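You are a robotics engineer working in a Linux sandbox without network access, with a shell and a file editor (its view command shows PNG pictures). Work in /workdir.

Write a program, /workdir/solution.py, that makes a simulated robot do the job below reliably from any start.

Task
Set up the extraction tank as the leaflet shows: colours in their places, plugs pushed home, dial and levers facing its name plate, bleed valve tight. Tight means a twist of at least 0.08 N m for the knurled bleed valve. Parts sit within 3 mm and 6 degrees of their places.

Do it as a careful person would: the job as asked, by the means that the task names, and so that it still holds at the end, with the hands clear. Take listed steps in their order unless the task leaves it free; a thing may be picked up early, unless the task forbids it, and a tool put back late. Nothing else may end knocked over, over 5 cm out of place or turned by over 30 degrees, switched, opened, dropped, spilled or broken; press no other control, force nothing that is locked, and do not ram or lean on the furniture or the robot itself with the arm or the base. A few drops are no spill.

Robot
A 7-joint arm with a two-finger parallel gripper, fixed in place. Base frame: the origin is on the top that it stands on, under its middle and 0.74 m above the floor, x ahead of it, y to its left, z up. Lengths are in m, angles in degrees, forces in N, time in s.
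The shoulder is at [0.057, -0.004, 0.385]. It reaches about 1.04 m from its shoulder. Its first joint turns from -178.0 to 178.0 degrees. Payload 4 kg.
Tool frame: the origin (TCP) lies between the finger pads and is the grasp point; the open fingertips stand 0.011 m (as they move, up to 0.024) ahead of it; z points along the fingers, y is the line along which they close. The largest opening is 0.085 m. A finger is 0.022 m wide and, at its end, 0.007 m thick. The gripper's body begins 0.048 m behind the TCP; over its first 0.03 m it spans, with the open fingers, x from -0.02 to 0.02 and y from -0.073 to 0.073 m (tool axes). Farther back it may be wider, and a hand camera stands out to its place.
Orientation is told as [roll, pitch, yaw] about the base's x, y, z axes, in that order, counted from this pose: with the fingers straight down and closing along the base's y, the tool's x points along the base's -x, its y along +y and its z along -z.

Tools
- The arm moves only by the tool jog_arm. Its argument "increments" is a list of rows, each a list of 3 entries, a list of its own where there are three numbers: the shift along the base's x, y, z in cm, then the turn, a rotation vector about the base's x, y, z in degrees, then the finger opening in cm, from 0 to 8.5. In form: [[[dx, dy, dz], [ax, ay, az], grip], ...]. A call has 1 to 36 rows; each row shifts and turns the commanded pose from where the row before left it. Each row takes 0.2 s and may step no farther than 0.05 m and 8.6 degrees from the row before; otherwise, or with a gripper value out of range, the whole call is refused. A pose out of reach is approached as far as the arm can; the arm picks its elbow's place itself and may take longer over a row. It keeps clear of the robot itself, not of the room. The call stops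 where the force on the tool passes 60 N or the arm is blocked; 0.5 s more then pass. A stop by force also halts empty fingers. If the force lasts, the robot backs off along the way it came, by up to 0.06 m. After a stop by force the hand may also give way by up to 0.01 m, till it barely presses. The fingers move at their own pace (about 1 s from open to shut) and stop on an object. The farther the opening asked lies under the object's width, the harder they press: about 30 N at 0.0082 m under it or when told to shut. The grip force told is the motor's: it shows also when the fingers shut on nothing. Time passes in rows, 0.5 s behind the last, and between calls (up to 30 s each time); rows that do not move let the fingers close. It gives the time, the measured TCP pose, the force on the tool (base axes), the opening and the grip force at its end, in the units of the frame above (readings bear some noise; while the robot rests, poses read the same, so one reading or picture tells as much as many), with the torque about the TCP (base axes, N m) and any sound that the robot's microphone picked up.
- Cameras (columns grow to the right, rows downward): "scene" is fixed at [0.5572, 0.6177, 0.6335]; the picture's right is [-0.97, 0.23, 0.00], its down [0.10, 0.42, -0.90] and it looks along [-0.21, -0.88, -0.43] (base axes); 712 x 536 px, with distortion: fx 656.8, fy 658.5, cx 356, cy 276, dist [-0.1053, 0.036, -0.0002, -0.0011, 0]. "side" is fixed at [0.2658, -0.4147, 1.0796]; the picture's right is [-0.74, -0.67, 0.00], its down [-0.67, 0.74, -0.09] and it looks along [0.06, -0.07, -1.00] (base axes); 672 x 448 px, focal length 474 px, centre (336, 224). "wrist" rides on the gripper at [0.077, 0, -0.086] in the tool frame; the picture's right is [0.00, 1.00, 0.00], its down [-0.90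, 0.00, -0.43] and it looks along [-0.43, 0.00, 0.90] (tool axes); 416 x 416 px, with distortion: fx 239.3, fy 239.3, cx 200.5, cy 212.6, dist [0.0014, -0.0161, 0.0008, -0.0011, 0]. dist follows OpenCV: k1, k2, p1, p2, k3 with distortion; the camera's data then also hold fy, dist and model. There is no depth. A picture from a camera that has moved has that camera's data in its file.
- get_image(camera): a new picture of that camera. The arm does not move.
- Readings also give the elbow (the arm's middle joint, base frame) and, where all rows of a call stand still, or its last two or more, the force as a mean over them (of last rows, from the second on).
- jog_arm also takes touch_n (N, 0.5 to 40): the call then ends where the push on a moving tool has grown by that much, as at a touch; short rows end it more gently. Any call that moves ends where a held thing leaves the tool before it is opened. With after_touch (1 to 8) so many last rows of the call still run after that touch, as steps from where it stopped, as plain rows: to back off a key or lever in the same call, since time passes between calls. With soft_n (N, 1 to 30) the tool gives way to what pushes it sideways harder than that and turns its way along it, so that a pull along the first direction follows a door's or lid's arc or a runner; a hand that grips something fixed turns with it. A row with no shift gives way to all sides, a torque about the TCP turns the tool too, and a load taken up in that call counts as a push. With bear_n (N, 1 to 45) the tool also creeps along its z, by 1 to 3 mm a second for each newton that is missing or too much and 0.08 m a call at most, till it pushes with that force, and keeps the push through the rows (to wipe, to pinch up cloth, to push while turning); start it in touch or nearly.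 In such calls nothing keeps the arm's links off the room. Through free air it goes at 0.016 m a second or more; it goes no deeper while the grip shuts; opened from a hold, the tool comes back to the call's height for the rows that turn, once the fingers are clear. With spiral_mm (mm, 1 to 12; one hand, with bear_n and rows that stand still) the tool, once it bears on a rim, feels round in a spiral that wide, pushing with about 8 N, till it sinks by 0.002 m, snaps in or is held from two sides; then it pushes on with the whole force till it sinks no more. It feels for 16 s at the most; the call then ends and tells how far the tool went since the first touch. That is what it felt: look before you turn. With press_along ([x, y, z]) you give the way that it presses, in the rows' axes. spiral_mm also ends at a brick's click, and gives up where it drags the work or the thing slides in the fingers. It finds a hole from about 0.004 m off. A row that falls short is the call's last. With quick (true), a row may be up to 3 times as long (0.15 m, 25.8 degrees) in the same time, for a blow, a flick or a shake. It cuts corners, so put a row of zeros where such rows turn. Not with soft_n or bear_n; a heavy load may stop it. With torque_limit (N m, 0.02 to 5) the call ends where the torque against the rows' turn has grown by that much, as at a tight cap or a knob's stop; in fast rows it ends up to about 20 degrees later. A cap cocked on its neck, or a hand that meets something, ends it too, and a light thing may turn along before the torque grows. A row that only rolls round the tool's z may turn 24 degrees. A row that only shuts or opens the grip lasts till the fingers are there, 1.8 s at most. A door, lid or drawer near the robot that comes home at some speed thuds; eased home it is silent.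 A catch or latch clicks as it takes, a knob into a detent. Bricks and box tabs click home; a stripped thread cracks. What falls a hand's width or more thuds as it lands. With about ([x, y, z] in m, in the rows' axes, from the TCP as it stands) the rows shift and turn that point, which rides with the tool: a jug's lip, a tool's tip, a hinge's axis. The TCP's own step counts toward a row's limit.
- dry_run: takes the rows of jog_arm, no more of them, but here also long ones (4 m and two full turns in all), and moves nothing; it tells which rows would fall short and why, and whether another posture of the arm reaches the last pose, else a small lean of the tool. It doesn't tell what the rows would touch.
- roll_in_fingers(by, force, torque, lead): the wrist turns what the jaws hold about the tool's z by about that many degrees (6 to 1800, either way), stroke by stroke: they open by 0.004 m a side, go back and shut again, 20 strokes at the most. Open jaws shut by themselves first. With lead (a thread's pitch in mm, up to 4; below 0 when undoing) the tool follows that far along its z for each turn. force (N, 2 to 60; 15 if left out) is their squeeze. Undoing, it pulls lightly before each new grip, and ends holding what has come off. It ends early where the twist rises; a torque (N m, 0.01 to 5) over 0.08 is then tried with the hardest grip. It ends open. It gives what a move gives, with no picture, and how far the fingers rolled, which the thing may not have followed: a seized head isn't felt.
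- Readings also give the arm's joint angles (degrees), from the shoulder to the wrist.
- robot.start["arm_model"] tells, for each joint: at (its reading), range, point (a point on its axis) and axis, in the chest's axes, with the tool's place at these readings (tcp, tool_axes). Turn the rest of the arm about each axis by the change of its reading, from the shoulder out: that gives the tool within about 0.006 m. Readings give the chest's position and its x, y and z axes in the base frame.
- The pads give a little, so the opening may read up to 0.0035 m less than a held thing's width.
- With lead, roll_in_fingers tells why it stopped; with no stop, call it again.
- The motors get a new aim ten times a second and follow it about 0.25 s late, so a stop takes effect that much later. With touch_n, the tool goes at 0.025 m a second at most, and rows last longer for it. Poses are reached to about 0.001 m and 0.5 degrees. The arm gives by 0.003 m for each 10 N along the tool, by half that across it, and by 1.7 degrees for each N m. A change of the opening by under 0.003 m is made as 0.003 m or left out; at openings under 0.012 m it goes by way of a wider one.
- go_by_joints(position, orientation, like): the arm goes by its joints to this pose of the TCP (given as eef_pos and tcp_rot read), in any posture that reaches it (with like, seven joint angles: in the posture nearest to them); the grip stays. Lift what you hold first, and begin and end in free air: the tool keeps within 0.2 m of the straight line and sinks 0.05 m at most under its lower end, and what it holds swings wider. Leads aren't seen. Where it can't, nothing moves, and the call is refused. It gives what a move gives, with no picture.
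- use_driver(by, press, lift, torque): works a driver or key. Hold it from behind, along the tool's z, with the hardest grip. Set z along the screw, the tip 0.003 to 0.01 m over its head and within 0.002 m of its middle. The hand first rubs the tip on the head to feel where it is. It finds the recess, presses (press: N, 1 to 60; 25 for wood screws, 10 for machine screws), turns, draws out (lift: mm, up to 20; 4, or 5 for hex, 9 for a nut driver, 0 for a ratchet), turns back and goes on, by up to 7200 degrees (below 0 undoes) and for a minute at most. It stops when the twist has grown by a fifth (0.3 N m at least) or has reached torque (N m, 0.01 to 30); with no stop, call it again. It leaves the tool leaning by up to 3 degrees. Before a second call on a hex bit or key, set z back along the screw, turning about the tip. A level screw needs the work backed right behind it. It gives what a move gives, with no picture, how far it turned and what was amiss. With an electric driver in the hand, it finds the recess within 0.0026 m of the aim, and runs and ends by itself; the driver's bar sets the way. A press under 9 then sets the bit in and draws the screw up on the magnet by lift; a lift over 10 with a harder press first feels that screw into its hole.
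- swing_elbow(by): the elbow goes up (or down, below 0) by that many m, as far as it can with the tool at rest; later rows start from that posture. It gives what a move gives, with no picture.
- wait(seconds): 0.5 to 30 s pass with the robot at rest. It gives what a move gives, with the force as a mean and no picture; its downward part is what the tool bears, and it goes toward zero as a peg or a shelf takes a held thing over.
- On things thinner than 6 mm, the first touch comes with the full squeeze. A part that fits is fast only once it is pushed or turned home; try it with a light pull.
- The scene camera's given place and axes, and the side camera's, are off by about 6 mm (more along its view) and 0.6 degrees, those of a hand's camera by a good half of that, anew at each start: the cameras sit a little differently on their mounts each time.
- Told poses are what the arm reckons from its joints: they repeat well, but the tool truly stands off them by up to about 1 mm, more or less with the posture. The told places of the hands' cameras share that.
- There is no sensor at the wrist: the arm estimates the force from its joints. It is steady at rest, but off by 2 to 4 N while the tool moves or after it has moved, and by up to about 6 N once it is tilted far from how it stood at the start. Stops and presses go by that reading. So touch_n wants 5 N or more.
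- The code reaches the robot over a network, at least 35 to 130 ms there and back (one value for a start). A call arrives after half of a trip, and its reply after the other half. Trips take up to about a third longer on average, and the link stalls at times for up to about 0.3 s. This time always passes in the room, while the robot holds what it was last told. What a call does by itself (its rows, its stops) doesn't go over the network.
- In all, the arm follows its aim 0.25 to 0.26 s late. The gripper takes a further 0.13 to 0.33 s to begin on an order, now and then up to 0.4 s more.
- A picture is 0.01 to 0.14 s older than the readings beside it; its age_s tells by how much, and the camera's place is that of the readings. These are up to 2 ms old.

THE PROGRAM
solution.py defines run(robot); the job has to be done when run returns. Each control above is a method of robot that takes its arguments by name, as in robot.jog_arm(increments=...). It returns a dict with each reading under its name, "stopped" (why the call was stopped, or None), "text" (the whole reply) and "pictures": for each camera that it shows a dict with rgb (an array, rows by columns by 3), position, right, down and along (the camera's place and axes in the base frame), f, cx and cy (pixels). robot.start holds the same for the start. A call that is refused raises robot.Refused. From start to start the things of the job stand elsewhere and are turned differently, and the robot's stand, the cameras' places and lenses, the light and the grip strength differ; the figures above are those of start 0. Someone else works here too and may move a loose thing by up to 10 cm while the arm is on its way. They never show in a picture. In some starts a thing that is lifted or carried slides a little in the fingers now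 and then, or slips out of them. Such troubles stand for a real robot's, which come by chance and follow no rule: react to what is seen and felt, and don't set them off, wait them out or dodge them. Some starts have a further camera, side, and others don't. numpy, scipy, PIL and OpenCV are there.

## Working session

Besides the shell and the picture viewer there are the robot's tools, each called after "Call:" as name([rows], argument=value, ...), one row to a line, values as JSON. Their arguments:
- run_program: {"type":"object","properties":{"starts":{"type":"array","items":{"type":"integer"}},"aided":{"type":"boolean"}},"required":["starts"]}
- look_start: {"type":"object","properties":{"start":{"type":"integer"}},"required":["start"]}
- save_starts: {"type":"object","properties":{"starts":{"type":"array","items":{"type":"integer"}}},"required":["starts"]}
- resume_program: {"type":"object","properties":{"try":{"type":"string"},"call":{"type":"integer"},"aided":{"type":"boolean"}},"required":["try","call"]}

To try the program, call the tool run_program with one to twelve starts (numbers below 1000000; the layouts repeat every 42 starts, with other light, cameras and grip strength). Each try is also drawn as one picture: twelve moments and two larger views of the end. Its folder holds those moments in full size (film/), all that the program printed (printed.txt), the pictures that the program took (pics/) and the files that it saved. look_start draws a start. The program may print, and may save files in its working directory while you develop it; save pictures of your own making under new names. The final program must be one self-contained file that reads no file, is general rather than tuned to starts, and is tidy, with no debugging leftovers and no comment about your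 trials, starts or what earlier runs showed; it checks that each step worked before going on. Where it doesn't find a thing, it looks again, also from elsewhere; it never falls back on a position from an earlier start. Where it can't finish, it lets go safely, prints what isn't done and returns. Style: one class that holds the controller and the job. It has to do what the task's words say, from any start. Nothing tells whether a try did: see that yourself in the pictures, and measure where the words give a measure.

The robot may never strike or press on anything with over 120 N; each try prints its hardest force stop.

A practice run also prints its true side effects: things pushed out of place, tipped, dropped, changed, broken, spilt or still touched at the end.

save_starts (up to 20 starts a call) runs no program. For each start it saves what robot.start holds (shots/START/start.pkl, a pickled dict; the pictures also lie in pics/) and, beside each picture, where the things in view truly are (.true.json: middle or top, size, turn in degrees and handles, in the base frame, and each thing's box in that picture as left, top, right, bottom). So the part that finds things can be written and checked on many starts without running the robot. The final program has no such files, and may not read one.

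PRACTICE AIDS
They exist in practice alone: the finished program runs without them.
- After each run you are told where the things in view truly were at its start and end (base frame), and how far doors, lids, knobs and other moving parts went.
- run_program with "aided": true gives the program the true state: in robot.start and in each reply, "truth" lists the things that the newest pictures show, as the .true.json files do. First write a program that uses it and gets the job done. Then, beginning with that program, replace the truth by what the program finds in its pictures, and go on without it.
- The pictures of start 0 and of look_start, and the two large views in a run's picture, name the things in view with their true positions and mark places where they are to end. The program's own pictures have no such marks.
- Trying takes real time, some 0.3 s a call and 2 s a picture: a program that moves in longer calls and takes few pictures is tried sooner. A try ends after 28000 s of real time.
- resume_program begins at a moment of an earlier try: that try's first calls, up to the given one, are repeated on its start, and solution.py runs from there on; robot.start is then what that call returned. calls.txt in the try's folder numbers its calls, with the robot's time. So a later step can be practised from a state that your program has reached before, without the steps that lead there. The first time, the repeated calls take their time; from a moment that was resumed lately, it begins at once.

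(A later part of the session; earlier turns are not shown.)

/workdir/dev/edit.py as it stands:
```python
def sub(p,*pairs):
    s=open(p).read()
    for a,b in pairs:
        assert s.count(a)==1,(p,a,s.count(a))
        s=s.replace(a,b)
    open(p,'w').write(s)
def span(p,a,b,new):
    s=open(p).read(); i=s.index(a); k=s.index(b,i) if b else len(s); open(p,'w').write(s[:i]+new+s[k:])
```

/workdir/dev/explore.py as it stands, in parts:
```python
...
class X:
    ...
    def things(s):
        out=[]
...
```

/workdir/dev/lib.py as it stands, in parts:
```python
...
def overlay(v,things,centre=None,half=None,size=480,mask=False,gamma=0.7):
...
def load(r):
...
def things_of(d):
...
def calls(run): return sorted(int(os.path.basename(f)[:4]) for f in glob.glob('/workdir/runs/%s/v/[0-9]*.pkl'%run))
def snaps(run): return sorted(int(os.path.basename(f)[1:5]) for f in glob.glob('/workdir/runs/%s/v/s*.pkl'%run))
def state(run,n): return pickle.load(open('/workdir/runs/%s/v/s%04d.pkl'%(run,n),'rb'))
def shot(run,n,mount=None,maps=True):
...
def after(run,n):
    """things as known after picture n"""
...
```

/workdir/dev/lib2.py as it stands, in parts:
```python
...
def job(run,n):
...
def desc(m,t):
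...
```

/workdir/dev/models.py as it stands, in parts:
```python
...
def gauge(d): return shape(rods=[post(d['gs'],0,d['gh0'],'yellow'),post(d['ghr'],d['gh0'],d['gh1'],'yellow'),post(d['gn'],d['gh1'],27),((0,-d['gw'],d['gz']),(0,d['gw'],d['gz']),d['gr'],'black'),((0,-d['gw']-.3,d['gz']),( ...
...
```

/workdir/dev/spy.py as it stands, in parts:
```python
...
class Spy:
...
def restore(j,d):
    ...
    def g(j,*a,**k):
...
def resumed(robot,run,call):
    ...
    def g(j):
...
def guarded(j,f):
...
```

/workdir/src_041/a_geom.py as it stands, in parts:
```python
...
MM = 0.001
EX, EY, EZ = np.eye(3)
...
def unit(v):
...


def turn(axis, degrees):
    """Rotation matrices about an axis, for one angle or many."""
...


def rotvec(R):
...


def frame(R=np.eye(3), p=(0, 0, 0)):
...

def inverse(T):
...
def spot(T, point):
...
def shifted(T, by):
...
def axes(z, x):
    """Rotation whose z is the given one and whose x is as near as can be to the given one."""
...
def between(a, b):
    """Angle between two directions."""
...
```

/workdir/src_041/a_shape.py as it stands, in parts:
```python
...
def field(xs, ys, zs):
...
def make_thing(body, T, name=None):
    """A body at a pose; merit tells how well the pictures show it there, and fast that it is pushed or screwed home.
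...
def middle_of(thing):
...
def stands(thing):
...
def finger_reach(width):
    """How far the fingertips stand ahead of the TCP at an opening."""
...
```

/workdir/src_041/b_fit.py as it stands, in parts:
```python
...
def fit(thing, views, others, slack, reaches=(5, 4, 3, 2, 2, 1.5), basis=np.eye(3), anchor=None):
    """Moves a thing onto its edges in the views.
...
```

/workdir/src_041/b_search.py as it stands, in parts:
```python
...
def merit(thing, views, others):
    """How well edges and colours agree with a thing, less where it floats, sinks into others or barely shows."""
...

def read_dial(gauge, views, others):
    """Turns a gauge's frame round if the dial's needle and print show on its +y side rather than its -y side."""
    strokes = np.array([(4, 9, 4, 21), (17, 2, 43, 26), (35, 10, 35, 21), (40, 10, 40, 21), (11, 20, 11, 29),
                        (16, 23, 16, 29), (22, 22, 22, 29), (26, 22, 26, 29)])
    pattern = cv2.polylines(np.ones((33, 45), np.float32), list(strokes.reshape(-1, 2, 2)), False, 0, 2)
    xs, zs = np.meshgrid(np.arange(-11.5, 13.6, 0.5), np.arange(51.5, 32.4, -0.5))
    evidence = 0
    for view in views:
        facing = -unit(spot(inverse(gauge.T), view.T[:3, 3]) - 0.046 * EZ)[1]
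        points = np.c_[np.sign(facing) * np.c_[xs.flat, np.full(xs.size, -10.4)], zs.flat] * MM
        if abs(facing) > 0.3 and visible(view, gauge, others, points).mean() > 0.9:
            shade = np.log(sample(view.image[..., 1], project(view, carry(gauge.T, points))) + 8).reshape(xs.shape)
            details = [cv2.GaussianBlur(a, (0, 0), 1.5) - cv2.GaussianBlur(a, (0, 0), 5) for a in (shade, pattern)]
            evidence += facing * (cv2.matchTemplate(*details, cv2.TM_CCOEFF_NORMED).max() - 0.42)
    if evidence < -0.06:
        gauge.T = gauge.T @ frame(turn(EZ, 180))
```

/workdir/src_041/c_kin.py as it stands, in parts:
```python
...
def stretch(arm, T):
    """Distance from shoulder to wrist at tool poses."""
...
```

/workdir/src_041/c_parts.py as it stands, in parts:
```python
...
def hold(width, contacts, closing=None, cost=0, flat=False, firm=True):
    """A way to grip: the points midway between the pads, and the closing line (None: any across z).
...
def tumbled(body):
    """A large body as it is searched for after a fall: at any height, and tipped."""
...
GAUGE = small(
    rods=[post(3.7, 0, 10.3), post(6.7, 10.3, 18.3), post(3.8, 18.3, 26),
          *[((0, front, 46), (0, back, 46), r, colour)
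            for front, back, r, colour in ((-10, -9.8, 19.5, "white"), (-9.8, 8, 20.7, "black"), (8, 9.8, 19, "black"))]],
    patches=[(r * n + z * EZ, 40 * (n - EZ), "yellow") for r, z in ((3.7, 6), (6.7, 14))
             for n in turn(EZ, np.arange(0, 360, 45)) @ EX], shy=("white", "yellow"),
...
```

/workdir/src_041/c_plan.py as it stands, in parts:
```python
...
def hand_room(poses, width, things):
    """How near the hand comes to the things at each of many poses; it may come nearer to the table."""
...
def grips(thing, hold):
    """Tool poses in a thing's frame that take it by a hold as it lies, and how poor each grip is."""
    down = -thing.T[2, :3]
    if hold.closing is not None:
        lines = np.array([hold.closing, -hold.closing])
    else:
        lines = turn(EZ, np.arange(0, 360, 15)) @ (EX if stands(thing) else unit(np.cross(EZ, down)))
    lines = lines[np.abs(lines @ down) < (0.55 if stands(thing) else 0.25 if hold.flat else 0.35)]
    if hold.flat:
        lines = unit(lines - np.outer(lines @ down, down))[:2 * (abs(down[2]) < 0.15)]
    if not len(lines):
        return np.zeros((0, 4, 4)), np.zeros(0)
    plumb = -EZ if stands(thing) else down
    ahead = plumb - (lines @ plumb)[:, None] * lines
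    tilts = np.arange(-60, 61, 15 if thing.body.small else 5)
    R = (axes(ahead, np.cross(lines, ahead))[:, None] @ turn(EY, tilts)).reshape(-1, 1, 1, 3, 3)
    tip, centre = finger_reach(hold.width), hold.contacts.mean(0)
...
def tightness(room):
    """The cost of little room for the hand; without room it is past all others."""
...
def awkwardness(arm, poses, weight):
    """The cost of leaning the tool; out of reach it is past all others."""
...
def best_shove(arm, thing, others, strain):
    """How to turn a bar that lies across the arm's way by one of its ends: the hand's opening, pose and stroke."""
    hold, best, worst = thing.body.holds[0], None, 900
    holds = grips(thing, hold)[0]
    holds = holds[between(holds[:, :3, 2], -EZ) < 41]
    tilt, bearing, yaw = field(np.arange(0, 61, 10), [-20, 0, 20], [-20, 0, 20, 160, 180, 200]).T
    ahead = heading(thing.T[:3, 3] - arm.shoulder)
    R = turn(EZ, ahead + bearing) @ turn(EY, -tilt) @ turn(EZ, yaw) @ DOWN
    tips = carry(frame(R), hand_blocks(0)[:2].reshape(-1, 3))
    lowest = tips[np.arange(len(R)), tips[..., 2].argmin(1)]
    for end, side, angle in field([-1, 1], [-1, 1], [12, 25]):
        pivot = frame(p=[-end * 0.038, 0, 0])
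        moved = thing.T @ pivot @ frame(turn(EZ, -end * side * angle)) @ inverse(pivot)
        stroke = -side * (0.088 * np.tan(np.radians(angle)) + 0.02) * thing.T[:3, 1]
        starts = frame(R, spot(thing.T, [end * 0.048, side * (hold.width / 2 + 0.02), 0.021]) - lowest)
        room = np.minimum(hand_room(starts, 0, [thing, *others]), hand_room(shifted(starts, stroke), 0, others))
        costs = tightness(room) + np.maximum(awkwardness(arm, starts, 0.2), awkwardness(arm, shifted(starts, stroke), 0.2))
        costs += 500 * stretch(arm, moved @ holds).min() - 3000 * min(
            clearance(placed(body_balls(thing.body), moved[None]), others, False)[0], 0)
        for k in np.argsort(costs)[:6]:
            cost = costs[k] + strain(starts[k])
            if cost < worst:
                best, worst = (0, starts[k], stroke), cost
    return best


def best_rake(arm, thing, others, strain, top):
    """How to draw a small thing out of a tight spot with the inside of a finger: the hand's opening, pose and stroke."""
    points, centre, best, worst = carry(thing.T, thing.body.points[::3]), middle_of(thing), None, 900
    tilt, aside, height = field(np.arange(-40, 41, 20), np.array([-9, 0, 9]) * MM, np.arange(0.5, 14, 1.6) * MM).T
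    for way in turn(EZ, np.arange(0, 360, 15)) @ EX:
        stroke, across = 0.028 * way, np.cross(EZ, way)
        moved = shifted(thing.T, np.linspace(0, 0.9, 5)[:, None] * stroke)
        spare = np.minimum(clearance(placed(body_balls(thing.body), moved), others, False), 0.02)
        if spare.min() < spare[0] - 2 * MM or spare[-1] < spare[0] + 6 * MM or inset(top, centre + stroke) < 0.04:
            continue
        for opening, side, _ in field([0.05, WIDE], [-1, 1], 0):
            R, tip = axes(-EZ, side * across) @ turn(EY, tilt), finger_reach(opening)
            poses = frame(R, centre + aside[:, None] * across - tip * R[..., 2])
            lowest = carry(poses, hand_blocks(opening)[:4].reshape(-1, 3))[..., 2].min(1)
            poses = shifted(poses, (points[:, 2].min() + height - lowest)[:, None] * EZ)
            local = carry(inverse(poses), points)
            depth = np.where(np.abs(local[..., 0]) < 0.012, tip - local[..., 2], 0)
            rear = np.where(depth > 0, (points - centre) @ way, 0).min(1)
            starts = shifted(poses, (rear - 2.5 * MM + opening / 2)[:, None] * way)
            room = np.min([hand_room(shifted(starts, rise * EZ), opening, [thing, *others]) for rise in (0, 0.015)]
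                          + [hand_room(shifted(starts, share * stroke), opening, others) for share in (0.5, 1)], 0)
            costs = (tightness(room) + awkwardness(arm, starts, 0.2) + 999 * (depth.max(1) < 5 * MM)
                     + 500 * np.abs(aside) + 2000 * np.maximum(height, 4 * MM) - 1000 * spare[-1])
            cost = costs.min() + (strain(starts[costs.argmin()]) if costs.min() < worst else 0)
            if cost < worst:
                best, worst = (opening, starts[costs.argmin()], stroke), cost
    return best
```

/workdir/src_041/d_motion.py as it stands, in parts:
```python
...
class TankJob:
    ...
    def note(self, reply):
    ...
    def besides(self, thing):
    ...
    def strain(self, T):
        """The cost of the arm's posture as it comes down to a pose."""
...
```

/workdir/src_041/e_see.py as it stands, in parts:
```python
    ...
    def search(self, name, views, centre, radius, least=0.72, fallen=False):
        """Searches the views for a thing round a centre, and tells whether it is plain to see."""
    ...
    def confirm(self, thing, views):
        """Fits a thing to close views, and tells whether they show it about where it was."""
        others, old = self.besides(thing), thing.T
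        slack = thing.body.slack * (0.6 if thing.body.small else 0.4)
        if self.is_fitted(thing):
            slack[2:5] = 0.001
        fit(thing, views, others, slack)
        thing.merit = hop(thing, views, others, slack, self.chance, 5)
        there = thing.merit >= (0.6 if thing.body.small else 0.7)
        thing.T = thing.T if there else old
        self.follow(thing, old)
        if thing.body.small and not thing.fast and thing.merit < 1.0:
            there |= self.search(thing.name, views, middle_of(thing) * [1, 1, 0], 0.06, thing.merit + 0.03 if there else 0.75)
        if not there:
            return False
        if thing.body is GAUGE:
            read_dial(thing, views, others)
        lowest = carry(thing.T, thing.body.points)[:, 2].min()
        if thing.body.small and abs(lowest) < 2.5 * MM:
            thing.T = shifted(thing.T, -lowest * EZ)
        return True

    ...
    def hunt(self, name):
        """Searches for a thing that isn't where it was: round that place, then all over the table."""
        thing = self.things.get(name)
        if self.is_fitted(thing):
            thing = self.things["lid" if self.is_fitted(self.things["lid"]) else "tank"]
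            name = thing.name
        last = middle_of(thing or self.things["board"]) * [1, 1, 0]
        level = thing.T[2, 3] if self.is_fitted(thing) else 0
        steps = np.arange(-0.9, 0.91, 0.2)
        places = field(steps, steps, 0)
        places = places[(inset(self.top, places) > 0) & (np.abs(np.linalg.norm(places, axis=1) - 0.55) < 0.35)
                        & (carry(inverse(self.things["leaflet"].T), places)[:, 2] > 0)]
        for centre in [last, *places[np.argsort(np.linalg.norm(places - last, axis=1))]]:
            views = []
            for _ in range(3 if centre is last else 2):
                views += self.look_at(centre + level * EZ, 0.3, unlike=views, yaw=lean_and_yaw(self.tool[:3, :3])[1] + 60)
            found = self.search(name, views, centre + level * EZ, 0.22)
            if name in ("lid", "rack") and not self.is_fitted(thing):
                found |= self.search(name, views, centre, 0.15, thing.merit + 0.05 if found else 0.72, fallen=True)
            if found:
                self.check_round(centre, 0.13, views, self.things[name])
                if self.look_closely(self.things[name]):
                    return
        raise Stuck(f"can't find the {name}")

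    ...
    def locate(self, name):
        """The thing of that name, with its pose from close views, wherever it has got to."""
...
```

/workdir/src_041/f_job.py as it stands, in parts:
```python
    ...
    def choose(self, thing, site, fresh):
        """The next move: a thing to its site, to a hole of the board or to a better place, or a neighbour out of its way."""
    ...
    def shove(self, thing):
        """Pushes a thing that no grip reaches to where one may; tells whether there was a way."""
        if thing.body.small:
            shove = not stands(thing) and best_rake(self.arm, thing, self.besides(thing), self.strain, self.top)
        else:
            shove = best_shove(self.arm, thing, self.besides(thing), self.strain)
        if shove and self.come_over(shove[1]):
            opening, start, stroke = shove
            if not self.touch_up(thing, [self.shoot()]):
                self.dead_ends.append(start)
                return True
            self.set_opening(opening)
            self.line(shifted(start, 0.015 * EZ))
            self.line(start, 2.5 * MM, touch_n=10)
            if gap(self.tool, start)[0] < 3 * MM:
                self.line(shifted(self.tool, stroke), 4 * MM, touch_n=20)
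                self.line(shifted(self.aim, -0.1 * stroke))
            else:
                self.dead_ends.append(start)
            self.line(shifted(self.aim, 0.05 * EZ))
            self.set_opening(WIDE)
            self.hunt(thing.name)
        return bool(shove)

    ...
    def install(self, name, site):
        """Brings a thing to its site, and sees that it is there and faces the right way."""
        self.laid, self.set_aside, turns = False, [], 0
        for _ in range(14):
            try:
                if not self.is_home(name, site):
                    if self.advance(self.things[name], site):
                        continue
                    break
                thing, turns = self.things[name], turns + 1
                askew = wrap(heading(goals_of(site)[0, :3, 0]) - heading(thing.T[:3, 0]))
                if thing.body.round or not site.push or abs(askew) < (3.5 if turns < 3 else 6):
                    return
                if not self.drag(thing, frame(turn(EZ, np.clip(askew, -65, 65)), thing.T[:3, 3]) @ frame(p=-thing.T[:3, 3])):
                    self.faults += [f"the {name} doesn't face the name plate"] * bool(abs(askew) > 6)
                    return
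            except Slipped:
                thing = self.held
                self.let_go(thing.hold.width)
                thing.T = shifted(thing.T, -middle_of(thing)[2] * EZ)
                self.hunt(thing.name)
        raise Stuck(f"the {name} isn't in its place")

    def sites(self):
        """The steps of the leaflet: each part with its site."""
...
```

```bash
cd /workdir; export OMP_NUM_THREADS=1; cat dev/edit.py | head -20; python - <<'E'
import sys; sys.path.insert(0,'dev')
from edit import sub,span
sub('src/c_plan.py',
('''    """How to turn a bar that lies across the arm's way by one of its ends: the hand's opening, pose and stroke."""
''','''    """How to push a bar that no grip reaches: the hand's opening, pose and stroke.

    One that lies across the arm's way is turned by an end; a tipped one is pushed down its slope.
    """
'''),
('''    for end, side, angle in field([-1, 1], [-1, 1], [12, 25]):
''','''    slope = np.sign(thing.T[2, 1]) * (abs(thing.T[2, 1]) > 0.25)
    for end, side, angle in [(0, slope, 7)] if slope else field([-1, 1], [-1, 1], [12, 25]):
'''),
('''side * (hold.width / 2 + 0.02), 0.021]) - lowest)''','''side * (hold.width / 2 + 0.02 - 0.005 * abs(slope)), 0.021]) - lowest)'''),
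('''stretch(arm, moved @ holds).min() - 3000''','''stretch(arm, moved @ holds).min(initial=1.2) - 3000'''))
sub('src/e_see.py',
('''        for centre in [last, *places[np.argsort(np.linalg.norm(places - last, axis=1))]]:
''','''        for centre in [last, *places[np.argsort(np.linalg.norm(places - last, axis=1))], last]:
'''),
('''                found |= self.search(name, views, centre, 0.15, thing.merit + 0.05 if found else 0.72, fallen=True)
''','''                least = thing.merit + 0.05 if found else 0.64 if centre is last else 0.8
                found |= self.search(name, views, centre, 0.15, least, fallen=True)
'''),
('''        others, old = self.besides(thing), thing.T
        slack = thing.body.slack * (0.6 if thing.body.small else 0.4)
''','''        others, old = self.besides(thing), thing.T
        tipped = not thing.body.small and old[2, 2] < 0.97
        slack = (tumbled(thing.body) if tipped else thing.body).slack * (0.6 if thing.body.small else 0.4)
'''),
('''(0.6 if thing.body.small else 0.7)''','''(0.6 if thing.body.small or tipped else 0.7)'''),
('''        if thing.body is GAUGE:
            read_dial(thing, views, others)
        lowest''','''        if thing.body is GAUGE:
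            find_stem(thing, views, others)
            read_dial(thing, views, others)
        lowest'''))
sub('src/b_search.py',
('''def read_dial(''','''def find_stem(gauge, views, others):
    """Turns a gauge about its dial's axis, if the stem clearly shows better elsewhere."""
    hub, start, least = frame(p=0.046 * EZ), gauge.T, gauge.merit + 0.015
    for roll in (-18, -12, -6, 6, 12, 18):
        trial = make_thing(GAUGE, start @ hub @ frame(turn(EY, roll)) @ inverse(hub))
        fit(trial, views, others, [2, 2, 2, 4, 4, 4], (4, 3, 2, 2))
        score = merit(trial, views, others)
        if score > least:
            gauge.T, gauge.merit, least = trial.T, score, score


def read_dial('''))
sub('src/f_job.py',('for _ in range(14):','for _ in range(22):'))
E
cat > dev/t51.py <<'E'
exec(open('/workdir/dev/lib2.py').read())
import re
for run in sorted(glob.glob('/workdir/runs/04[01]*')):
    name=os.path.basename(run)
    if not os.path.exists(run+'/log.txt'): continue
    C=calls(name); out=[]
    for l in open(run+'/log.txt'):
        m=re.match(r'  confirm (\d+) gauge (\d) True',l)
        if not m: continue
        n,k=int(m[1]),int(m[2]); ns=[c for c in C if c<=n][-k:]
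        th=after(name,ns[-1]); g=th['gauge']
        if g.in_hand is not None or g.T[2,3]>0.05: continue
        V=[shot(name,c) for c in ns]; O=[t for t in th.values() if t is not g]; g.merit=m0=merit(g,V,O); T=g.T
        find_stem(g,V,O)
        if g.T is not T: out.append('%d: %.2f>%.2f foot %.1f'%(n,m0,g.merit,np.linalg.norm((g.T-T)[:3,3])/MM))
        else: out.append('.')
    print(name,' '.join(out),flush=True)
E
python dev/t51.py
```

```text
def sub(p,*pairs):
    s=open(p).read()
    for a,b in pairs:
        assert s.count(a)==1,(p,a,s.count(a))
        s=s.replace(a,b)
    open(p,'w').write(s)
def span(p,a,b,new):
    s=open(p).read(); i=s.index(a); k=s.index(b,i) if b else len(s); open(p,'w').write(s[:i]+new+s[k:])
040_start170 234: 0.68>0.79 foot 5.7 .
040_start171 .
040_start173 241: 0.74>0.77 foot 4.8 .
040_start174 139: 0.73>0.83 foot 5.1 299: 0.69>0.73 foot 5.5 302: 0.64>0.73 foot 4.6 . 309: 0.67>0.70 foot 5.6 . 316: 0.64>0.68 foot 5.7 321: 0.64>0.70 foot 5.9 323: 0.61>0.71 foot 5.5 328: 0.70>0.72 foot 5.7 330: 0.65>0.70 foot 5.8 335: 0.64>0.71 foot 4.8 337: 0.61>0.71 foot 4.6 342: 0.66>0.72 foot 5.6 344: 0.63>0.72 foot 5.4 349: 0.70>0.73 foot 4.3 351: 0.65>0.71 foot 5.6 356: 0.64>0.70 foot 4.8 358: 0.61>0.69 foot 4.7 363: 0.66>0.73 foot 4.5 365: 0.63>0.71 foot 4.8 370: 0.60>0.70 foot 6.1 372: 0.59>0.70 foot 4.8 377: 0.68>0.72 foot 5.6 379: 0.61>0.71 foot 5.5 384: 0.69>0.71 foot 5.7 386: 0.64>0.72 foot 5.6 391: 0.67>0.72 foot 4.7 393: 0.63>0.72 foot 5.5
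040_start176 . .
040_start177 .
040_start178 235: 0.79>0.86 foot 4.8 237: 0.69>0.78 foot 4.7 244: 0.83>0.87 foot 4.6 274: 0.86>0.88 foot 4.5 .
040_start180 148: 0.80>0.83 foot 3.5 .
040_start182 . .
040_start183 .
040_start184 .
040_start195 .
041_start186 . . 348: 0.83>0.96 foot 7.8 .
041_start187 . . . . . . . . 643: 0.78>0.92 foot 6.0 . 878: 1.02>1.04 foot 1.3
041_start188 . . 246: 0.69>0.75 foot 4.4 . . .
041_start190 .
041_start191 90: 0.65>0.79 foot 4.3 . .
041_start192 307: 0.98>1.01 foot 8.3
041_start193 
041_start194 172: 0.77>0.79 foot 4.3 . .
041_start196 . .
041_start197 . .
041_start198 222: 0.98>1.00 foot 8.9
041_start216 . . . .
```

```bash
cd /workdir; export OMP_NUM_THREADS=1; cat > dev/t52.py <<'E'
exec(open('/workdir/dev/lib2.py').read())
ims=[]
for name,n,k in (('040_start173',241,2),('040_start178',237,3),('041_start194',172,2),('041_start192',307,2),('041_start191',90,2),('041_start188',246,3)):
    ns=[c for c in calls(name) if c<=n][-k:]
    th=after(name,ns[-1]); g=th['gauge']
    V=[shot(name,c) for c in ns]; O=[t for t in th.values() if t is not g]; g.merit=m0=merit(g,V,O); T=g.T; g0=make_thing(GAUGE,T)
    g1=make_thing(GAUGE,T); fit(g1,V,O,[2,2,2,4,4,4],(4,3,2,2))
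    find_stem(g,V,O); D=inverse(T)@g.T; D1=inverse(T)@g1.T
    print(name,n,'%.2f>%.2f'%(m0,g.merit),D[:3,3]/MM,rotvec(D[:3,:3]),'| plain refit %.2f'%merit(g1,V,O),D1[:3,3]/MM,rotvec(D1[:3,:3]),'y.z',T[2,1].round(2))
    ims.append(np.vstack([np.hstack([overlay(v,[t],middle_of(g0),55,230,gamma=0.8) for v in V[:2]]) for t in (g0,g)]))
cv2.imwrite('viz/a.png',np.vstack([np.hstack(ims[:3]),np.hstack(ims[3:])]))
E
python dev/t52.py
```

```text
040_start173 241 0.74>0.77 [4.6619 0.9119 0.431 ] [-1.0107 -6.0654  0.1767] | plain refit 0.89 [-0.0175  1.0625  0.2346] [-0.8363 -0.2435  0.2182] y.z 0.99
040_start178 237 0.69>0.78 [-4.4867  1.3831  0.1781] [-0.6518  5.2553  0.1769] | plain refit 0.84 [-0.2914  2.0473 -0.0375] [-0.036  -0.008   0.0624] y.z 0.99
041_start194 172 0.77>0.79 [-4.204   0.7997  0.0075] [-0.2535  5.3274 -1.3261] | plain refit 0.85 [ 0.3029  0.9265 -0.177 ] [-0.1023 -0.2703 -1.2936] y.z 0.99
041_start192 307 0.98>1.01 [8.185  1.0296 0.7925] [  0.9197 -10.4301   0.5234] | plain refit 0.98 [ 0.0292  0.2315 -0.0351] [ 0.2177 -0.1363  0.2805] y.z 0.02
041_start191 90 0.65>0.79 [-3.5019  2.444  -0.1916] [ 0.8536  4.8645 -2.0843] | plain refit 0.84 [ 0.6116  1.2492 -0.2581] [-0.3711 -0.3867 -2.1188] y.z 0.97
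041_start188 246 0.69>0.75 [-4.2071  1.3217  0.1433] [ 0.1144  5.0255 -0.0059] | plain refit 0.81 [-0.2043  1.3553  0.0622] [ 0.1286  0.0003 -0.2083] y.z 0.98
```

View /workdir/viz/a.png

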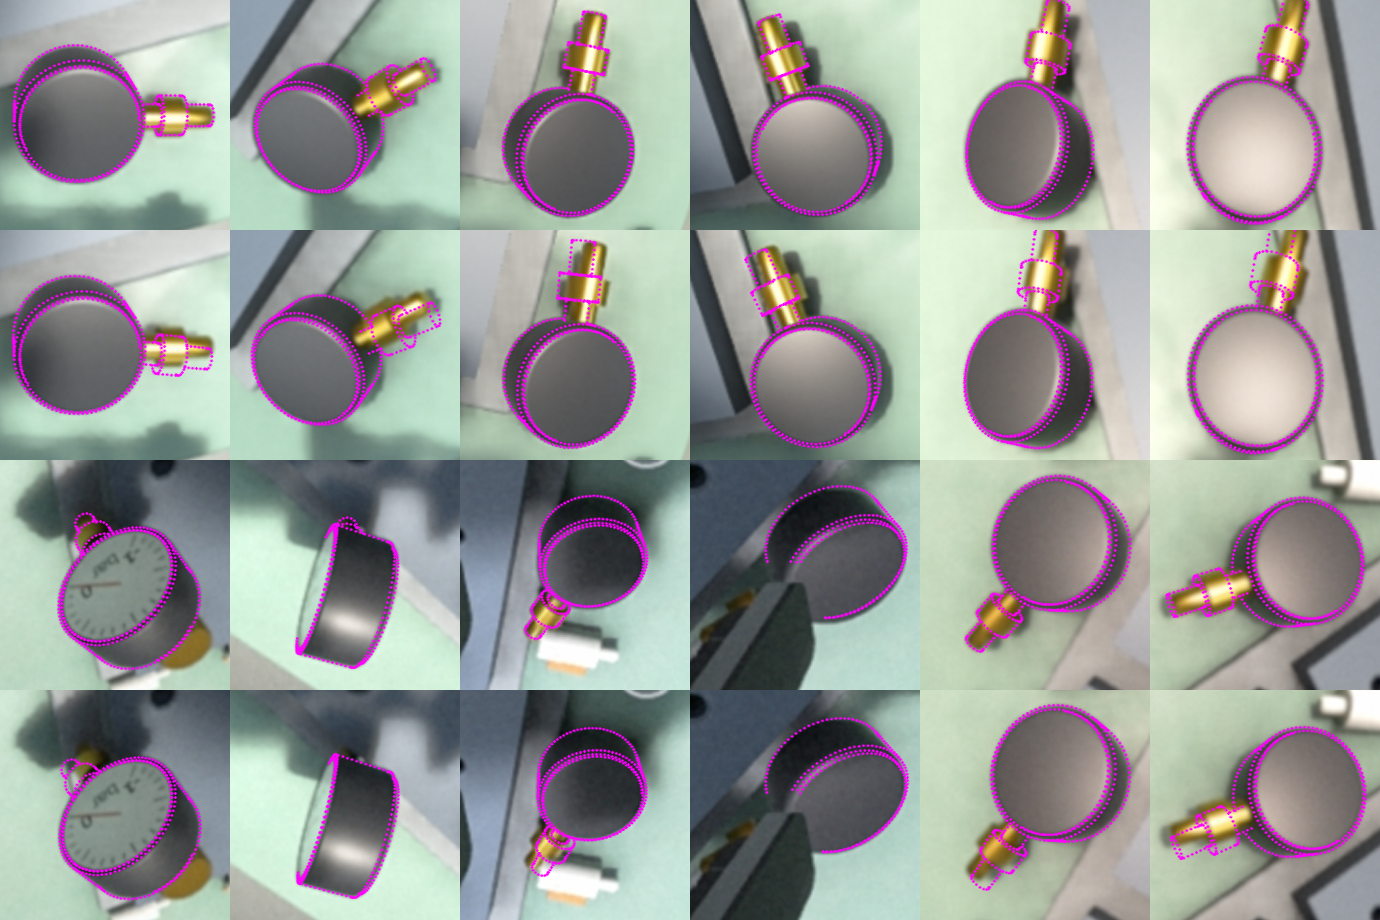

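```bash
cd /workdir; export OMP_NUM_THREADS=1; python - <<'E'
import sys; sys.path.insert(0,'dev')
from edit import sub,span
span('src/b_search.py','def find_stem(','def read_dial(','''def find_stem(gauge, views, others):
    """Turns a lying gauge about its dial's axis, if the stem clearly shows better elsewhere."""
    hub, start, least = frame(p=0.046 * EZ), gauge.T, gauge.merit + 0.05
    for roll in () if stands(gauge) else (-18, -12, -6, 0, 6, 12, 18):
        trial = make_thing(GAUGE, start @ hub @ frame(turn(EY, roll)) @ inverse(hub))
        fit(trial, views, others, [2, 2, 2, 4, 4, 4], (4, 3, 2, 2))
        score = merit(trial, views, others)
        if score > least:
            gauge.T, gauge.merit, least = trial.T, score, score


''')
E
sed -i 's/g.merit=m0=merit(g,V,O); T=g.T/m0=g.merit; T=g.T/; s/%.1f.%(n,m0,g.merit,np.linalg.norm((g.T-T)\[:3,3\])\/MM))/%.1f'"'"'%(n,m0,g.merit,(inverse(T)@g.T)[0,3]\/MM))/; s/04\[01\]\*/041*/' dev/t51.py; python dev/t51.py
cat > dev/x1.py <<'E'
def run(robot):
    j,m=resumed(robot,'041_start193',82); d=pickle.load(open('/workdir/runs/041_start193/v/0106.pkl','rb'))['state']; top=j.top; restore(j,d); j.top=top; j.aim=None; j.robot.n=104; j.note(robot.start)
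    def f():
        j.hunt('rack'); j.install('rack',j.sites()['rack']); j.locate('rack')
    guarded(j,f)
E
dev/mk.sh dev/x1.py; sed -n '100,108p' runs/041_start193/calls.txt | cut -c1-100
```

```text
041_start186 . . 348: 0.83>0.96 foot -7.8 .
041_start187 . . . . . . . . 643: 0.79>0.92 foot 5.7 . .
041_start188 . . . . . .
041_start190 .
041_start191 . . .
041_start192 .
041_start193 
041_start194 . . .
041_start196 . .
041_start197 . .
041_start198 .
041_start216 . . . .
100 277.2 s go_by_joints
101 278.6 s jog_arm
102 279.8 s jog_arm
103 281.0 s jog_arm
104 282.6 s jog_arm
105 285.8 s go_by_joints
106 285.9 s get_image
107 290.0 s go_by_joints
108 290.1 s get_image
```

Call:
resume_program(try="041_start193", call=104, aided=false)

```text
start 193: the program ran to its end; ended at 899 s after 218 calls; force stops 0; side effects: none; picture: runs/042_start193/film.png
truly, at the start (base frame, m): extraction tank middle [0.588, 0.351, 0.036], turned 76.0 degrees; white tube rack middle [0.855, 0.372, 0.021], turned 174.0 degrees; teal tank lid middle [0.843, 0.252, 0.021], turned 174.0 degrees; red collection tube middle [0.341, 0.175, 0.025], turned 15.0 degrees; yellow collection tube middle [0.302, 0.164, 0.025], turned 104.0 degrees; blue collection tube middle [0.42, 0.22, 0.031], turned -180.0 degrees; vacuum gauge middle [0.287, 0.443, 0.013], turned -85.0 degrees; knurled bleed valve middle [0.33, 0.39, 0.024], turned -180.0 degrees; white stopcock middle [0.428, 0.248, 0.027], turned 94.0 degrees; red sorbent cartridge middle [0.274, 0.225, 0.013], turned 161.0 degrees; white stopcock middle [0.25, 0.16, 0.006], turned 136.0 degrees; yellow sorbent cartridge middle [0.234, 0.379, 0.01], turned -25.0 degrees; white stopcock middle [0.264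, 0.259, 0.006], turned -166.0 degrees; blue sorbent cartridge middle [0.411, 0.129, 0.01], turned -62.0 degrees; leaflet middle [0.563, -0.06, 0.133], turned -179.0 degrees
truly, at the end (base frame, m): extraction tank middle [0.588, 0.351, 0.036], turned 76.0 degrees; white tube rack middle [0.588, 0.35, 0.025], turned 76.0 degrees; teal tank lid middle [0.843, 0.252, 0.021], turned 174.0 degrees; red collection tube middle [0.341, 0.175, 0.025], turned 15.0 degrees; yellow collection tube middle [0.302, 0.164, 0.025], turned 104.0 degrees; blue collection tube middle [0.42, 0.22, 0.031], turned -180.0 degrees; vacuum gauge middle [0.287, 0.443, 0.013], turned -85.0 degrees; knurled bleed valve middle [0.33, 0.39, 0.024], turned -180.0 degrees; white stopcock middle [0.428, 0.248, 0.027], turned 94.0 degrees; red sorbent cartridge middle [0.274, 0.225, 0.013], turned 161.0 degrees; white stopcock middle [0.25, 0.16, 0.006], turned 136.0 degrees; yellow sorbent cartridge middle [0.234, 0.379, 0.01], turned -25.0 degrees; white stopcock middle [0.264, 0.259, 0.006], turned -166.0 degrees; blue sorbent cartridge middle [0.411, 0.129, 0.01], turned -62.0 degrees; cartridge board middle [0.37, 0.305, 0.012], turned -180.0 degrees; lid board middle [0.849, 0.307, 0.003], turned 174.0 degrees
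```

```bash
cd /workdir; grep -vE "REFUSED" runs/042_start193/log.txt | cut -c1-170 | head -120
```

```text
 HUNT rack
  search 110 rack 3 False  
  search 110 rack 3 True 0.77 
  touch_up tank [ 1.  -0.3] sup 0.44 
SNAP 110 locate rack cpu 24
  confirm 114 rack 2 True 0.87 
  touch_up tank [-0.1  0.2] sup 0.60 
SNAP 114 install rack cpu 25
SNAP 114 locate rack cpu 25
  confirm 118 rack 2 True 0.86 
  touch_up tank [ 0.  -0.1] sup 0.60 
  touch_up tank [-0. -0.] sup 0.60 
 sits_at rack False 0.86  yaw off -177.3
 choose none
SNAP 118 shove cpu 26
  touch_up rack [ 0.5 -0.2] sup 0.53 
    121 341s jog_ [0. 0. 0.]  p [568.5 344.1 154. ] F [-1.4 -2.6 -0.6] M [ 36. -18.   6.] w0.0 g33 mF: [-1.29, -2.56, -0.21]
    122 342s jog_ [  0.   0. -35.]  p [568.5 344.  119.4] F [-1.3 -2.3  1. ] M [ 40. -15.  17.] w0.0 g32 
    123 344s jog_ [  0.   0. -15.] touch=10 p [568.7 344.  104.1] F [-1.4 -2.4 -0.3] M [ 43. -12.  15.] w0.0 g32 
    124 347s jog_ [ 18.2  -3.5 -24.7] touch=20 p [590.5 339.2  95.3] F [-2.9 -3.3  0.4] M [ 48. -28.  17.] w0.0 g32 stop 8: TOUCH
    125 348s jog_ [-1.8  0.4  2.5]  p [588.3 340.1  97.5] F [-2.2 -2.4  0.6] M [ 49. -31.  14.] w0.0 g32 
    126 349s jog_ [ 0.  0. 50.]  p [588.4 340.  147.8] F [-1.5 -2.3 -1.2] M [ 38. -13.  11.] w0.0 g32 
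    127 351s jog_ [0. 0. 0.]  p [588.8 340.1 147.4] F [-1.4 -2.4 -0.6] M [36. -8. 19.] w85.2 g0 mF: [-1.48, -2.45, -0.74]
 HUNT rack
  search 134 rack 3 False  
  search 134 rack 3 True 0.84 
  touch_up tank [ 0.2 -0.1] sup 0.51 
SNAP 134 locate rack cpu 48
  confirm 139 rack 2 True 0.88 
  touch_up tank [-0.  0.] sup 0.52 
 shove True
SNAP 139 locate rack cpu 48
  confirm 143 rack 2 True 0.95 
  touch_up tank [0.1 0. ] sup 0.52 
  touch_up tank [ 0. -0.] sup 0.52 
 sits_at rack False 0.95  yaw off -180.0
 choose none
SNAP 143 shove cpu 49
  touch_up rack [0.2 0.3] sup 0.57 
    146 415s jog_ [0. 0. 0.]  p [564.5 346.  149.4] F [-1.5 -4.  -1.4] M [61.  3. 10.] w0.0 g32 mF: [-1.54, -4.0, -1.47]
    147 416s jog_ [  0.   0. -35.]  p [564.2 346.3 114.3] F [-2.  -2.7  1.2] M [ 53. -19.  12.] w0.0 g32 
    148 418s jog_ [  0.   0. -15.] touch=10 p [564.  346.   99.2] F [-3.  -1.1  0. ] M [ 24. -58.  16.] w0.0 g32 
    149 420s jog_ [ 20.7  -5.5 -22.4] touch=20 p [582.2 342.4  92.4] F [-1.2 -4.8  3.5] M [69. 12. -3.] w0.0 g32 stop 8: TOUCH
    150 421s jog_ [-2.1  0.5  2.2]  p [580.4 343.9  94. ] F [-2.  -3.1  0.1] M [ 50. -29.  10.] w0.0 g32 
    151 422s jog_ [ 0.  0. 50.]  p [580.1 343.1 144. ] F [-1.5 -1.8 -0.1] M [ 28. -20.  -5.] w0.0 g33 
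    152 424s jog_ [0. 0. 0.]  p [580.4 343.3 144. ] F [-2.2 -1.2  0.5] M [ 22. -33.   1.] w85.2 g0 mF: [-2.21, -1.18, 0.47]
 HUNT rack
  search 159 rack 3 False  
  search 159 rack 3 True 0.76 
  touch_up tank [-0.1 -0.2] sup 0.61 
SNAP 159 locate rack cpu 68
  confirm 164 rack 2 True 0.86 
  touch_up tank [0.1 0.1] sup 0.49 
 shove True
SNAP 164 locate rack cpu 69
  confirm 168 rack 2 True 0.89 
  touch_up tank [0.1 0.1] sup 0.43 
  touch_up tank [0. 0.] sup 0.43 
 sits_at rack False 0.89  yaw off -180.0
 choose none
SNAP 168 shove cpu 70
  touch_up rack [-0.1  0.3] sup 0.58 
    171 487s jog_ [0. 0. 0.]  p [564.1 346.6 148. ] F [-0.2 -2.4 -0.6] M [28. 14. 12.] w0.0 g30 mF: [-0.19, -2.33, -0.65]
    172 488s jog_ [  0.   0. -35.]  p [564.8 346.8 113.6] F [-0.8 -3.5  0.5] M [ 57. -16.   1.] w0.0 g31 
    173 490s jog_ [  0.   0. -15.] touch=10 p [564.3 346.   98.2] F [-1.9 -2.6 -1.4] M [52.  0. 13.] w0.0 g30 
    174 492s jog_ [ 22.   -6.  -21.2] touch=20 p [580.4 344.5  91.5] F [-2.8 -3.6  2.9] M [71. -4.  7.] w0.0 g31 stop 8: TOUCH
    175 493s jog_ [-2.2  0.6  2.1]  p [578.6 344.9  92.4] F [-1.4 -2.6  1.1] M [68.  4.  8.] w0.0 g31 
    176 494s jog_ [ 0.  0. 50.]  p [578.9 344.1 142.5] F [-2.1 -3.6  0.2] M [ 71. -26.   9.] w0.0 g30 
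    177 496s jog_ [0. 0. 0.]  p [579.  344.2 142.7] F [-2.  -3.6  0.4] M [ 72. -25.   8.] w85.2 g0 mF: [-1.97, -3.55, 0.43]
 HUNT rack
  search 184 rack 3 False  
  search 184 rack 3 True 0.82 
  touch_up tank [-0.1 -0.1] sup 0.57 
SNAP 184 locate rack cpu 88
  confirm 189 rack 2 True 0.80 
  touch_up tank [ 0.1 -0. ] sup 0.49 
 shove True
SNAP 189 locate rack cpu 89
  confirm 193 rack 2 True 0.86 
  touch_up tank [-0.1  0.1] sup 0.45 
  touch_up tank [-0.  0.] sup 0.45 
 sits_at rack False 0.86  yaw off -179.9
 choose none
SNAP 193 shove cpu 90
  touch_up rack [0.1 0.4] sup 0.52 
    196 556s jog_ [0. 0. 0.]  p [564.  346.3 146.2] F [-1.8 -0.8 -0.9] M [ 31. -21.   7.] w0.0 g32 mF: [-1.64, -0.97, -0.7]
    197 557s jog_ [  0.   0. -35.]  p [563.7 346.5 111.1] F [-0.3 -3.7  0.3] M [56. 16. 22.] w0.0 g33 
    198 559s jog_ [  0.   0. -15.] touch=10 p [563.4 346.5  95.6] F [-1.4 -2.  -0.6] M [59. -5. 39.] w0.0 g31 
    199 561s jog_ [ 22.6  -5.9 -20.4] touch=20 p [576.6 343.2  91.4] F [-2.5 -1.2  2.1] M [37.  3. 19.] w0.0 g33 stop 7: TOUCH
    200 562s jog_ [-2.3  0.6  2. ]  p [574.9 343.8  92.4] F [-1.8 -3.  -0.6] M [ 59. -10.  26.] w0.0 g32 
    201 563s jog_ [ 0.  0. 50.]  p [574.4 343.6 141.6] F [ 0.7 -1.9 -0.3] M [44. 31. 17.] w0.0 g32 
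    202 565s jog_ [0. 0. 0.]  p [574.7 343.9 141.8] F [ 0.4 -1.9  0.4] M [40. 27. 20.] w85.2 g0 mF: [0.4, -1.91, 0.36]
 HUNT rack
  search 209 rack 3 False  
  search 209 rack 3 True 0.82 
  touch_up tank [-0.1 -0.2] sup 0.54 
SNAP 209 locate rack cpu 110
  confirm 214 rack 2 True 0.79 
  touch_up tank [ 0.2 -0.1] sup 0.44 
 shove True
SNAP 214 locate rack cpu 111
  confirm 218 rack 2 True 0.85 
  touch_up tank [-0.2 -0. ] sup 0.47 
  touch_up tank [-0. -0.] sup 0.47 
 sits_at rack False 0.85  yaw off -179.9
 choose none
SNAP 218 shove cpu 112
  touch_up rack [0.1 0.4] sup 0.51 
    221 628s jog_ [0. 0. 0.]  p [563.6 346.4 145.8] F [-2.1 -2.3 -0.1] M [ 46. -10.  12.] w0.0 g32 mF: [-1.98, -2.58, -0.17]
    222 629s jog_ [  0.   0. -35.]  p [564.1 346.7 111.1] F [-1.7 -1.4  0.1] M [ 28. -26.  29.] w0.0 g32 
    223 631s jog_ [  0.   0. -15.] touch=10 p [563.9 346.4  96.1] F [-1.3 -2.8 -1.9] M [42.  0.  7.] w0.0 g32 
    224 633s jog_ [ 23.   -6.  -19.6] touch=20 p [577.2 342.6  91.2] F [-2.2 -3.5  1.5] M [ 65. -16.  10.] w0.0 g32 stop 7: TOUCH
    225 634s jog_ [-2.3  0.6  2. ]  p [575.5 343.7  92.3] F [-1.5 -2.  -0.6] M [38. -8.  5.] w0.0 g32 
    226 635s jog_ [ 0.  0. 50.]  p [575.6 343.5 142.9] F [-3.6 -0.8 -0.2] M [ 25. -46.  11.] w0.0 g32 
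    227 637s jog_ [0. 0. 0.]  p [575.7 343.5 142.5] F [-3.6 -0.8 -0.1] M [ 25. -47.  10.] w85.2 g0 mF: [-3.56, -0.82, -0.18]
 HUNT rack
  search 234 rack 3 False  
  search 234 rack 3 True 0.78 
  touch_up tank [0.1 0.1] sup 0.50 
SNAP 234 locate rack cpu 131
```

```bash
cd /workdir; grep -vE "REFUSED" runs/042_start193/log.txt | cut -c1-170 | sed -n '121,$p' | grep -vE "touch_up|^SNAP|search" | head -80; export OMP_NUM_THREADS=1; python - <<'E'
exec(open('/workdir/dev/lib2.py').read())
run='042_start193'
for n in snaps(run):
    th=things_of(state(run,n)); D=inverse(th['tank'].T)@th['rack'].T
    print(n,(D[:3,3]/MM).round(1),'tilt %.0f'%between(D[:3,2],EZ),D[2,:2].round(2),end=' | ')
E
```

```text
  confirm 239 rack 2 True 0.80 
 shove True
  confirm 243 rack 2 True 0.87 
 sits_at rack False 0.87  yaw off -179.9
 choose none
    246 698s jog_ [0. 0. 0.]  p [563.8 346.4 145.8] F [ 0.4 -1.   0.4] M [34. 15.  7.] w0.0 g29 mF: [0.38, -1.04, 0.37]
    247 699s jog_ [  0.   0. -35.]  p [563.5 347.  111.7] F [-0.5 -2.7 -0.3] M [61. -8. 21.] w0.0 g29 
    248 701s jog_ [  0.   0. -15.] touch=10 p [563.2 346.8  96. ] F [-0.7 -1.9  1. ] M [28. -4.  8.] w0.0 g29 
    249 703s jog_ [ 22.5  -5.6 -20. ] touch=20 p [578.6 342.8  90.8] F [-3.3 -3.1  2.2] M [68.  9. 16.] w0.0 g29 stop 8: TOUCH
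    250 704s jog_ [-2.3  0.6  2. ]  p [577.  343.1  93. ] F [-1.9 -3.6 -1.7] M [ 62. -24.  15.] w0.0 g29 
    251 705s jog_ [ 0.  0. 50.]  p [576.6 343.1 142.6] F [-1.7 -1.6 -0.1] M [21.  1. 10.] w0.0 g28 
    252 708s jog_ [0. 0. 0.]  p [576.9 343.4 142.8] F [-2.8 -1.4 -1.8] M [ 12. -26.   1.] w85.2 g0 mF: [-2.83, -1.42, -1.83]
 HUNT rack
  confirm 264 rack 2 True 0.77 
 shove True
  confirm 268 rack 2 True 0.83 
 sits_at rack False 0.83  yaw off -179.9
 choose none
    271 768s jog_ [0. 0. 0.]  p [563.6 346.7 146. ] F [ 0.  -1.8 -0.4] M [35.  2. -3.] w0.0 g32 mF: [0.03, -1.83, -0.4]
    272 770s jog_ [  0.   0. -35.]  p [563.4 346.5 110.6] F [-0.3 -2.2  0.3] M [39. 15. 27.] w0.0 g32 
    273 771s jog_ [  0.   0. -15.] touch=10 p [563.5 346.5  95.3] F [-0.9 -2.3 -0.6] M [39. 10. 16.] w0.0 g32 
    274 774s jog_ [ 22.7  -6.  -20.4] touch=20 p [577.3 343.2  90.9] F [-3.9 -2.9  4.3] M [ 40. -12.  21.] w0.0 g32 stop 8: TOUCH
    275 774s jog_ [-2.3  0.6  2. ]  p [575.4 343.3  91.4] F [-1.2 -3.  -0.5] M [65. 14. 10.] w0.0 g32 
    276 776s jog_ [ 0.  0. 50.]  p [575.7 343.3 142.9] F [-0.7 -1.3 -0.4] M [30. -3. 15.] w0.0 g32 
    277 778s jog_ [0. 0. 0.]  p [575.7 343.3 142.5] F [-0.7 -1.2 -0.4] M [29. -3. 14.] w85.2 g0 mF: [-0.71, -1.26, -0.38]
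 HUNT rack
  confirm 289 rack 2 True 0.79 
 shove True
  confirm 293 rack 2 True 0.85 
 sits_at rack False 0.85  yaw off -179.9
 choose none
    296 840s jog_ [0. 0. 0.]  p [564.  346.4 145.3] F [-2.1 -2.5 -1.9] M [47. -3. 10.] w0.0 g31 mF: [-1.98, -2.61, -1.5]
    297 841s jog_ [  0.   0. -35.]  p [564.  347.  110.9] F [ 0.7 -2.3 -0.3] M [54.  4. 28.] w0.0 g31 
    298 843s jog_ [  0.   0. -15.] touch=10 p [563.4 346.4  95.7] F [-1.3 -0.3  0. ] M [ 20. -18.  37.] w0.0 g31 
    299 846s jog_ [ 22.6  -6.  -19.6] touch=20 p [579.7 341.6  91. ] F [-3.  -3.2  1.4] M [50. -6. 16.] w0.0 g31 stop 8: TOUCH
    300 846s jog_ [-2.3  0.6  2. ]  p [576.6 342.3  91.7] F [-2.2 -3.6  0.4] M [ 75. -25.  10.] w0.0 g30 
    301 848s jog_ [ 0.  0. 50.]  p [577.6 342.9 143.2] F [-2.  -2.3  1.6] M [ 43. -13.   3.] w0.0 g31 
    302 850s jog_ [0. 0. 0.]  p [577.6 342.9 142.7] F [-2.2 -2.6  1.4] M [ 51. -20.   9.] w85.2 g0 mF: [-2.26, -2.65, 1.53]
 HUNT rack
  confirm 314 rack 2 True 1.08 
 shove True
  confirm 318 rack 2 True 1.03 
 sits_at rack True 0.94  yaw off 180.0
  confirm 322 rack 2 True 1.02 
110 [-0.1 14.5 41.9] tilt 50 [-0.01 -0.76] | 114 [-0.2 14.8 42.5] tilt 53 [-0.01 -0.8 ] | 118 [-0.2 14.8 42.5] tilt 53 [-0.  -0.8] | 134 [ 0.9 15.  39.7] tilt 45 [-0.   -0.71] | 139 [ 0.4 14.9 38.8] tilt 45 [-0.   -0.71] | 143 [ 0.5 14.8 38.6] tilt 45 [ 0.   -0.71] | 159 [ 1.1 13.3 38.1] tilt 44 [-0.  -0.7] | 164 [ 0.6 13.5 37.7] tilt 43 [ 0.   -0.68] | 168 [ 0.7 13.4 37.6] tilt 43 [ 0.   -0.68] | 184 [ 1.2 12.1 36.3] tilt 41 [ 0.   -0.65] | 189 [ 0.6 11.9 35.9] tilt 40 [ 0.   -0.65] | 193 [ 0.8 12.  35.9] tilt 40 [ 0.   -0.65] | 209 [ 1.2 11.9 36.2] tilt 40 [ 0.   -0.64] | 214 [ 0.7 12.1 36.1] tilt 40 [ 0.   -0.65] | 218 [ 0.9 12.  35.5] tilt 40 [ 0.01 -0.65] | 234 [ 1.3 10.7 36. ] tilt 37 [ 0.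  -0.6] | 239 [ 0.7 12.  35.6] tilt 40 [ 0.   -0.65] | 243 [ 0.7 12.  35.8] tilt 40 [ 0.   -0.64] | 259 [ 1.3 11.6 35.9] tilt 40 [ 0.   -0.64] | 264 [ 0.9 11.8 35.5] tilt 40 [ 0.   -0.64] | 268 [ 0.8 11.7 35.7] tilt 40 [ 0.01 -0.64] | 284 [ 1.3 11.7 36.1] tilt 40 [ 0.   -0.64] | 289 [ 0.8 11.8 35.7] tilt 40 [ 0.   -0.64] | 293 [ 0.8 11.7 35.5] tilt 40 [ 0.01 -0.64] | 309 [-0.4 -0.4 11.2] tilt 0 [0. 0.] | 314 [-1.  -0.7 11.1] tilt 0 [0. 0.] | 318 [-0.4 -0.5 10.2] tilt 0 [ 0. -0.] | 322 [-0.7 -0.9 10.9] tilt 0 [ 0.01 -0.  ] | 
```

```bash
cd /workdir; export OMP_NUM_THREADS=1; cp src_041/c_plan.py src/c_plan.py; grep -n "def axes" -A6 src/a_geom.py; python - <<'E'
import sys; sys.path.insert(0,'dev')
from edit import sub,span
sub('src/c_plan.py',
('''def best_rake(''','''def best_press(arm, thing, others, strain):
    """How to bring down a plate that leans on a wall, by its high edge: the hand's opening, pose and stroke."""
    plate, side = thing.body.boxes[0], np.sign(thing.T[2, 1])
    edge, out = spot(thing.T, [0, side * plate[1, 1], plate[2, 1]]), unit(thing.T[:3, 1] * [-side, -side, 0])
    yaw, lean, away = field(np.arange(0, 360, 90), [0, 10, 20], np.arange(6, 24, 2) * MM).T
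    R = turn(np.cross(EZ, out), lean) @ axes(-EZ, out) @ turn(EZ, yaw)
    starts, stroke = frame(R, edge + away[:, None] * out + 6 * MM * EZ - finger_reach(0) * R[..., 2]), -0.036 * EZ
    room = np.minimum(hand_room(starts, 0, [thing, *others]), hand_room(shifted(starts, stroke), 0, others))
    costs = tightness(room) + awkwardness(arm, starts, 0.1) + 1500 * away
    cost, k = min((costs[k] + strain(starts[k]), k) for k in np.argsort(costs)[:8])
    return (0, starts[k], stroke) if cost < 900 else None


def best_rake('''),
('''    lines = lines[np.abs(lines @ down) < (0.55 if stands(thing) else 0.25 if hold.flat else 0.35)]
''','''    steepest = 0.9 if not thing.body.small else 0.55 if stands(thing) else 0.25 if hold.flat else 0.35
    lines = lines[np.abs(lines @ down) < steepest]
'''))
sub('src/f_job.py',
('''            shove = best_shove(self.arm, thing, self.besides(thing), self.strain)
''','''            plan = best_press if abs(thing.T[2, 1]) > 0.25 else best_shove
            shove = plan(self.arm, thing, self.besides(thing), self.strain)
'''))
E
python - <<'E'
exec(open('/workdir/dev/lib2.py').read())
run='042_start193'
for n in (118,143,193):
    j=job(run,n); r=j.things['rack']; tk=j.things['tank']; t0=time.time()
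    s=best_press(j.arm,r,j.besides(r),j.strain); D=inverse(tk.T)@s[1]
    print(n,spot(D,[0,0,finger_reach(0)])/MM,D[:3,1].round(2),D[:3,2].round(2),hand_room(np.array([s[1],shifted(s[1],s[2])]),0,j.besides(r))/MM, desc(j.choose(r,j.sites()['rack'],True),r),time.time()-t0)
E
dev/mk.sh dev/x1.py
```

```text
62:def axes(z, x):
63-    """Rotation whose z is the given one and whose x is as near as can be to the given one."""
64-    z = unit(z)
65-    y = unit(np.cross(z, x))
66-    return np.stack([np.cross(y, z), y, np.broadcast_to(z, y.shape)], -1)
67-
68-
118 [-1.0616 30.4661 83.4323] [-0.05  0.94  0.34] [-0.02  0.34 -0.94] [14.5102  3.2214] none 3.8497917652130127
143 [ 0.6109 31.0253 76.2819] [0.   0.94 0.34] [ 0.    0.34 -0.94] [7.7541 3.1986] none 5.443094968795776
193 [ 0.8424 31.0233 70.9957] [0.   0.94 0.34] [ 0.    0.34 -0.94] [3.8291 3.2237] none 6.334772109985352
```

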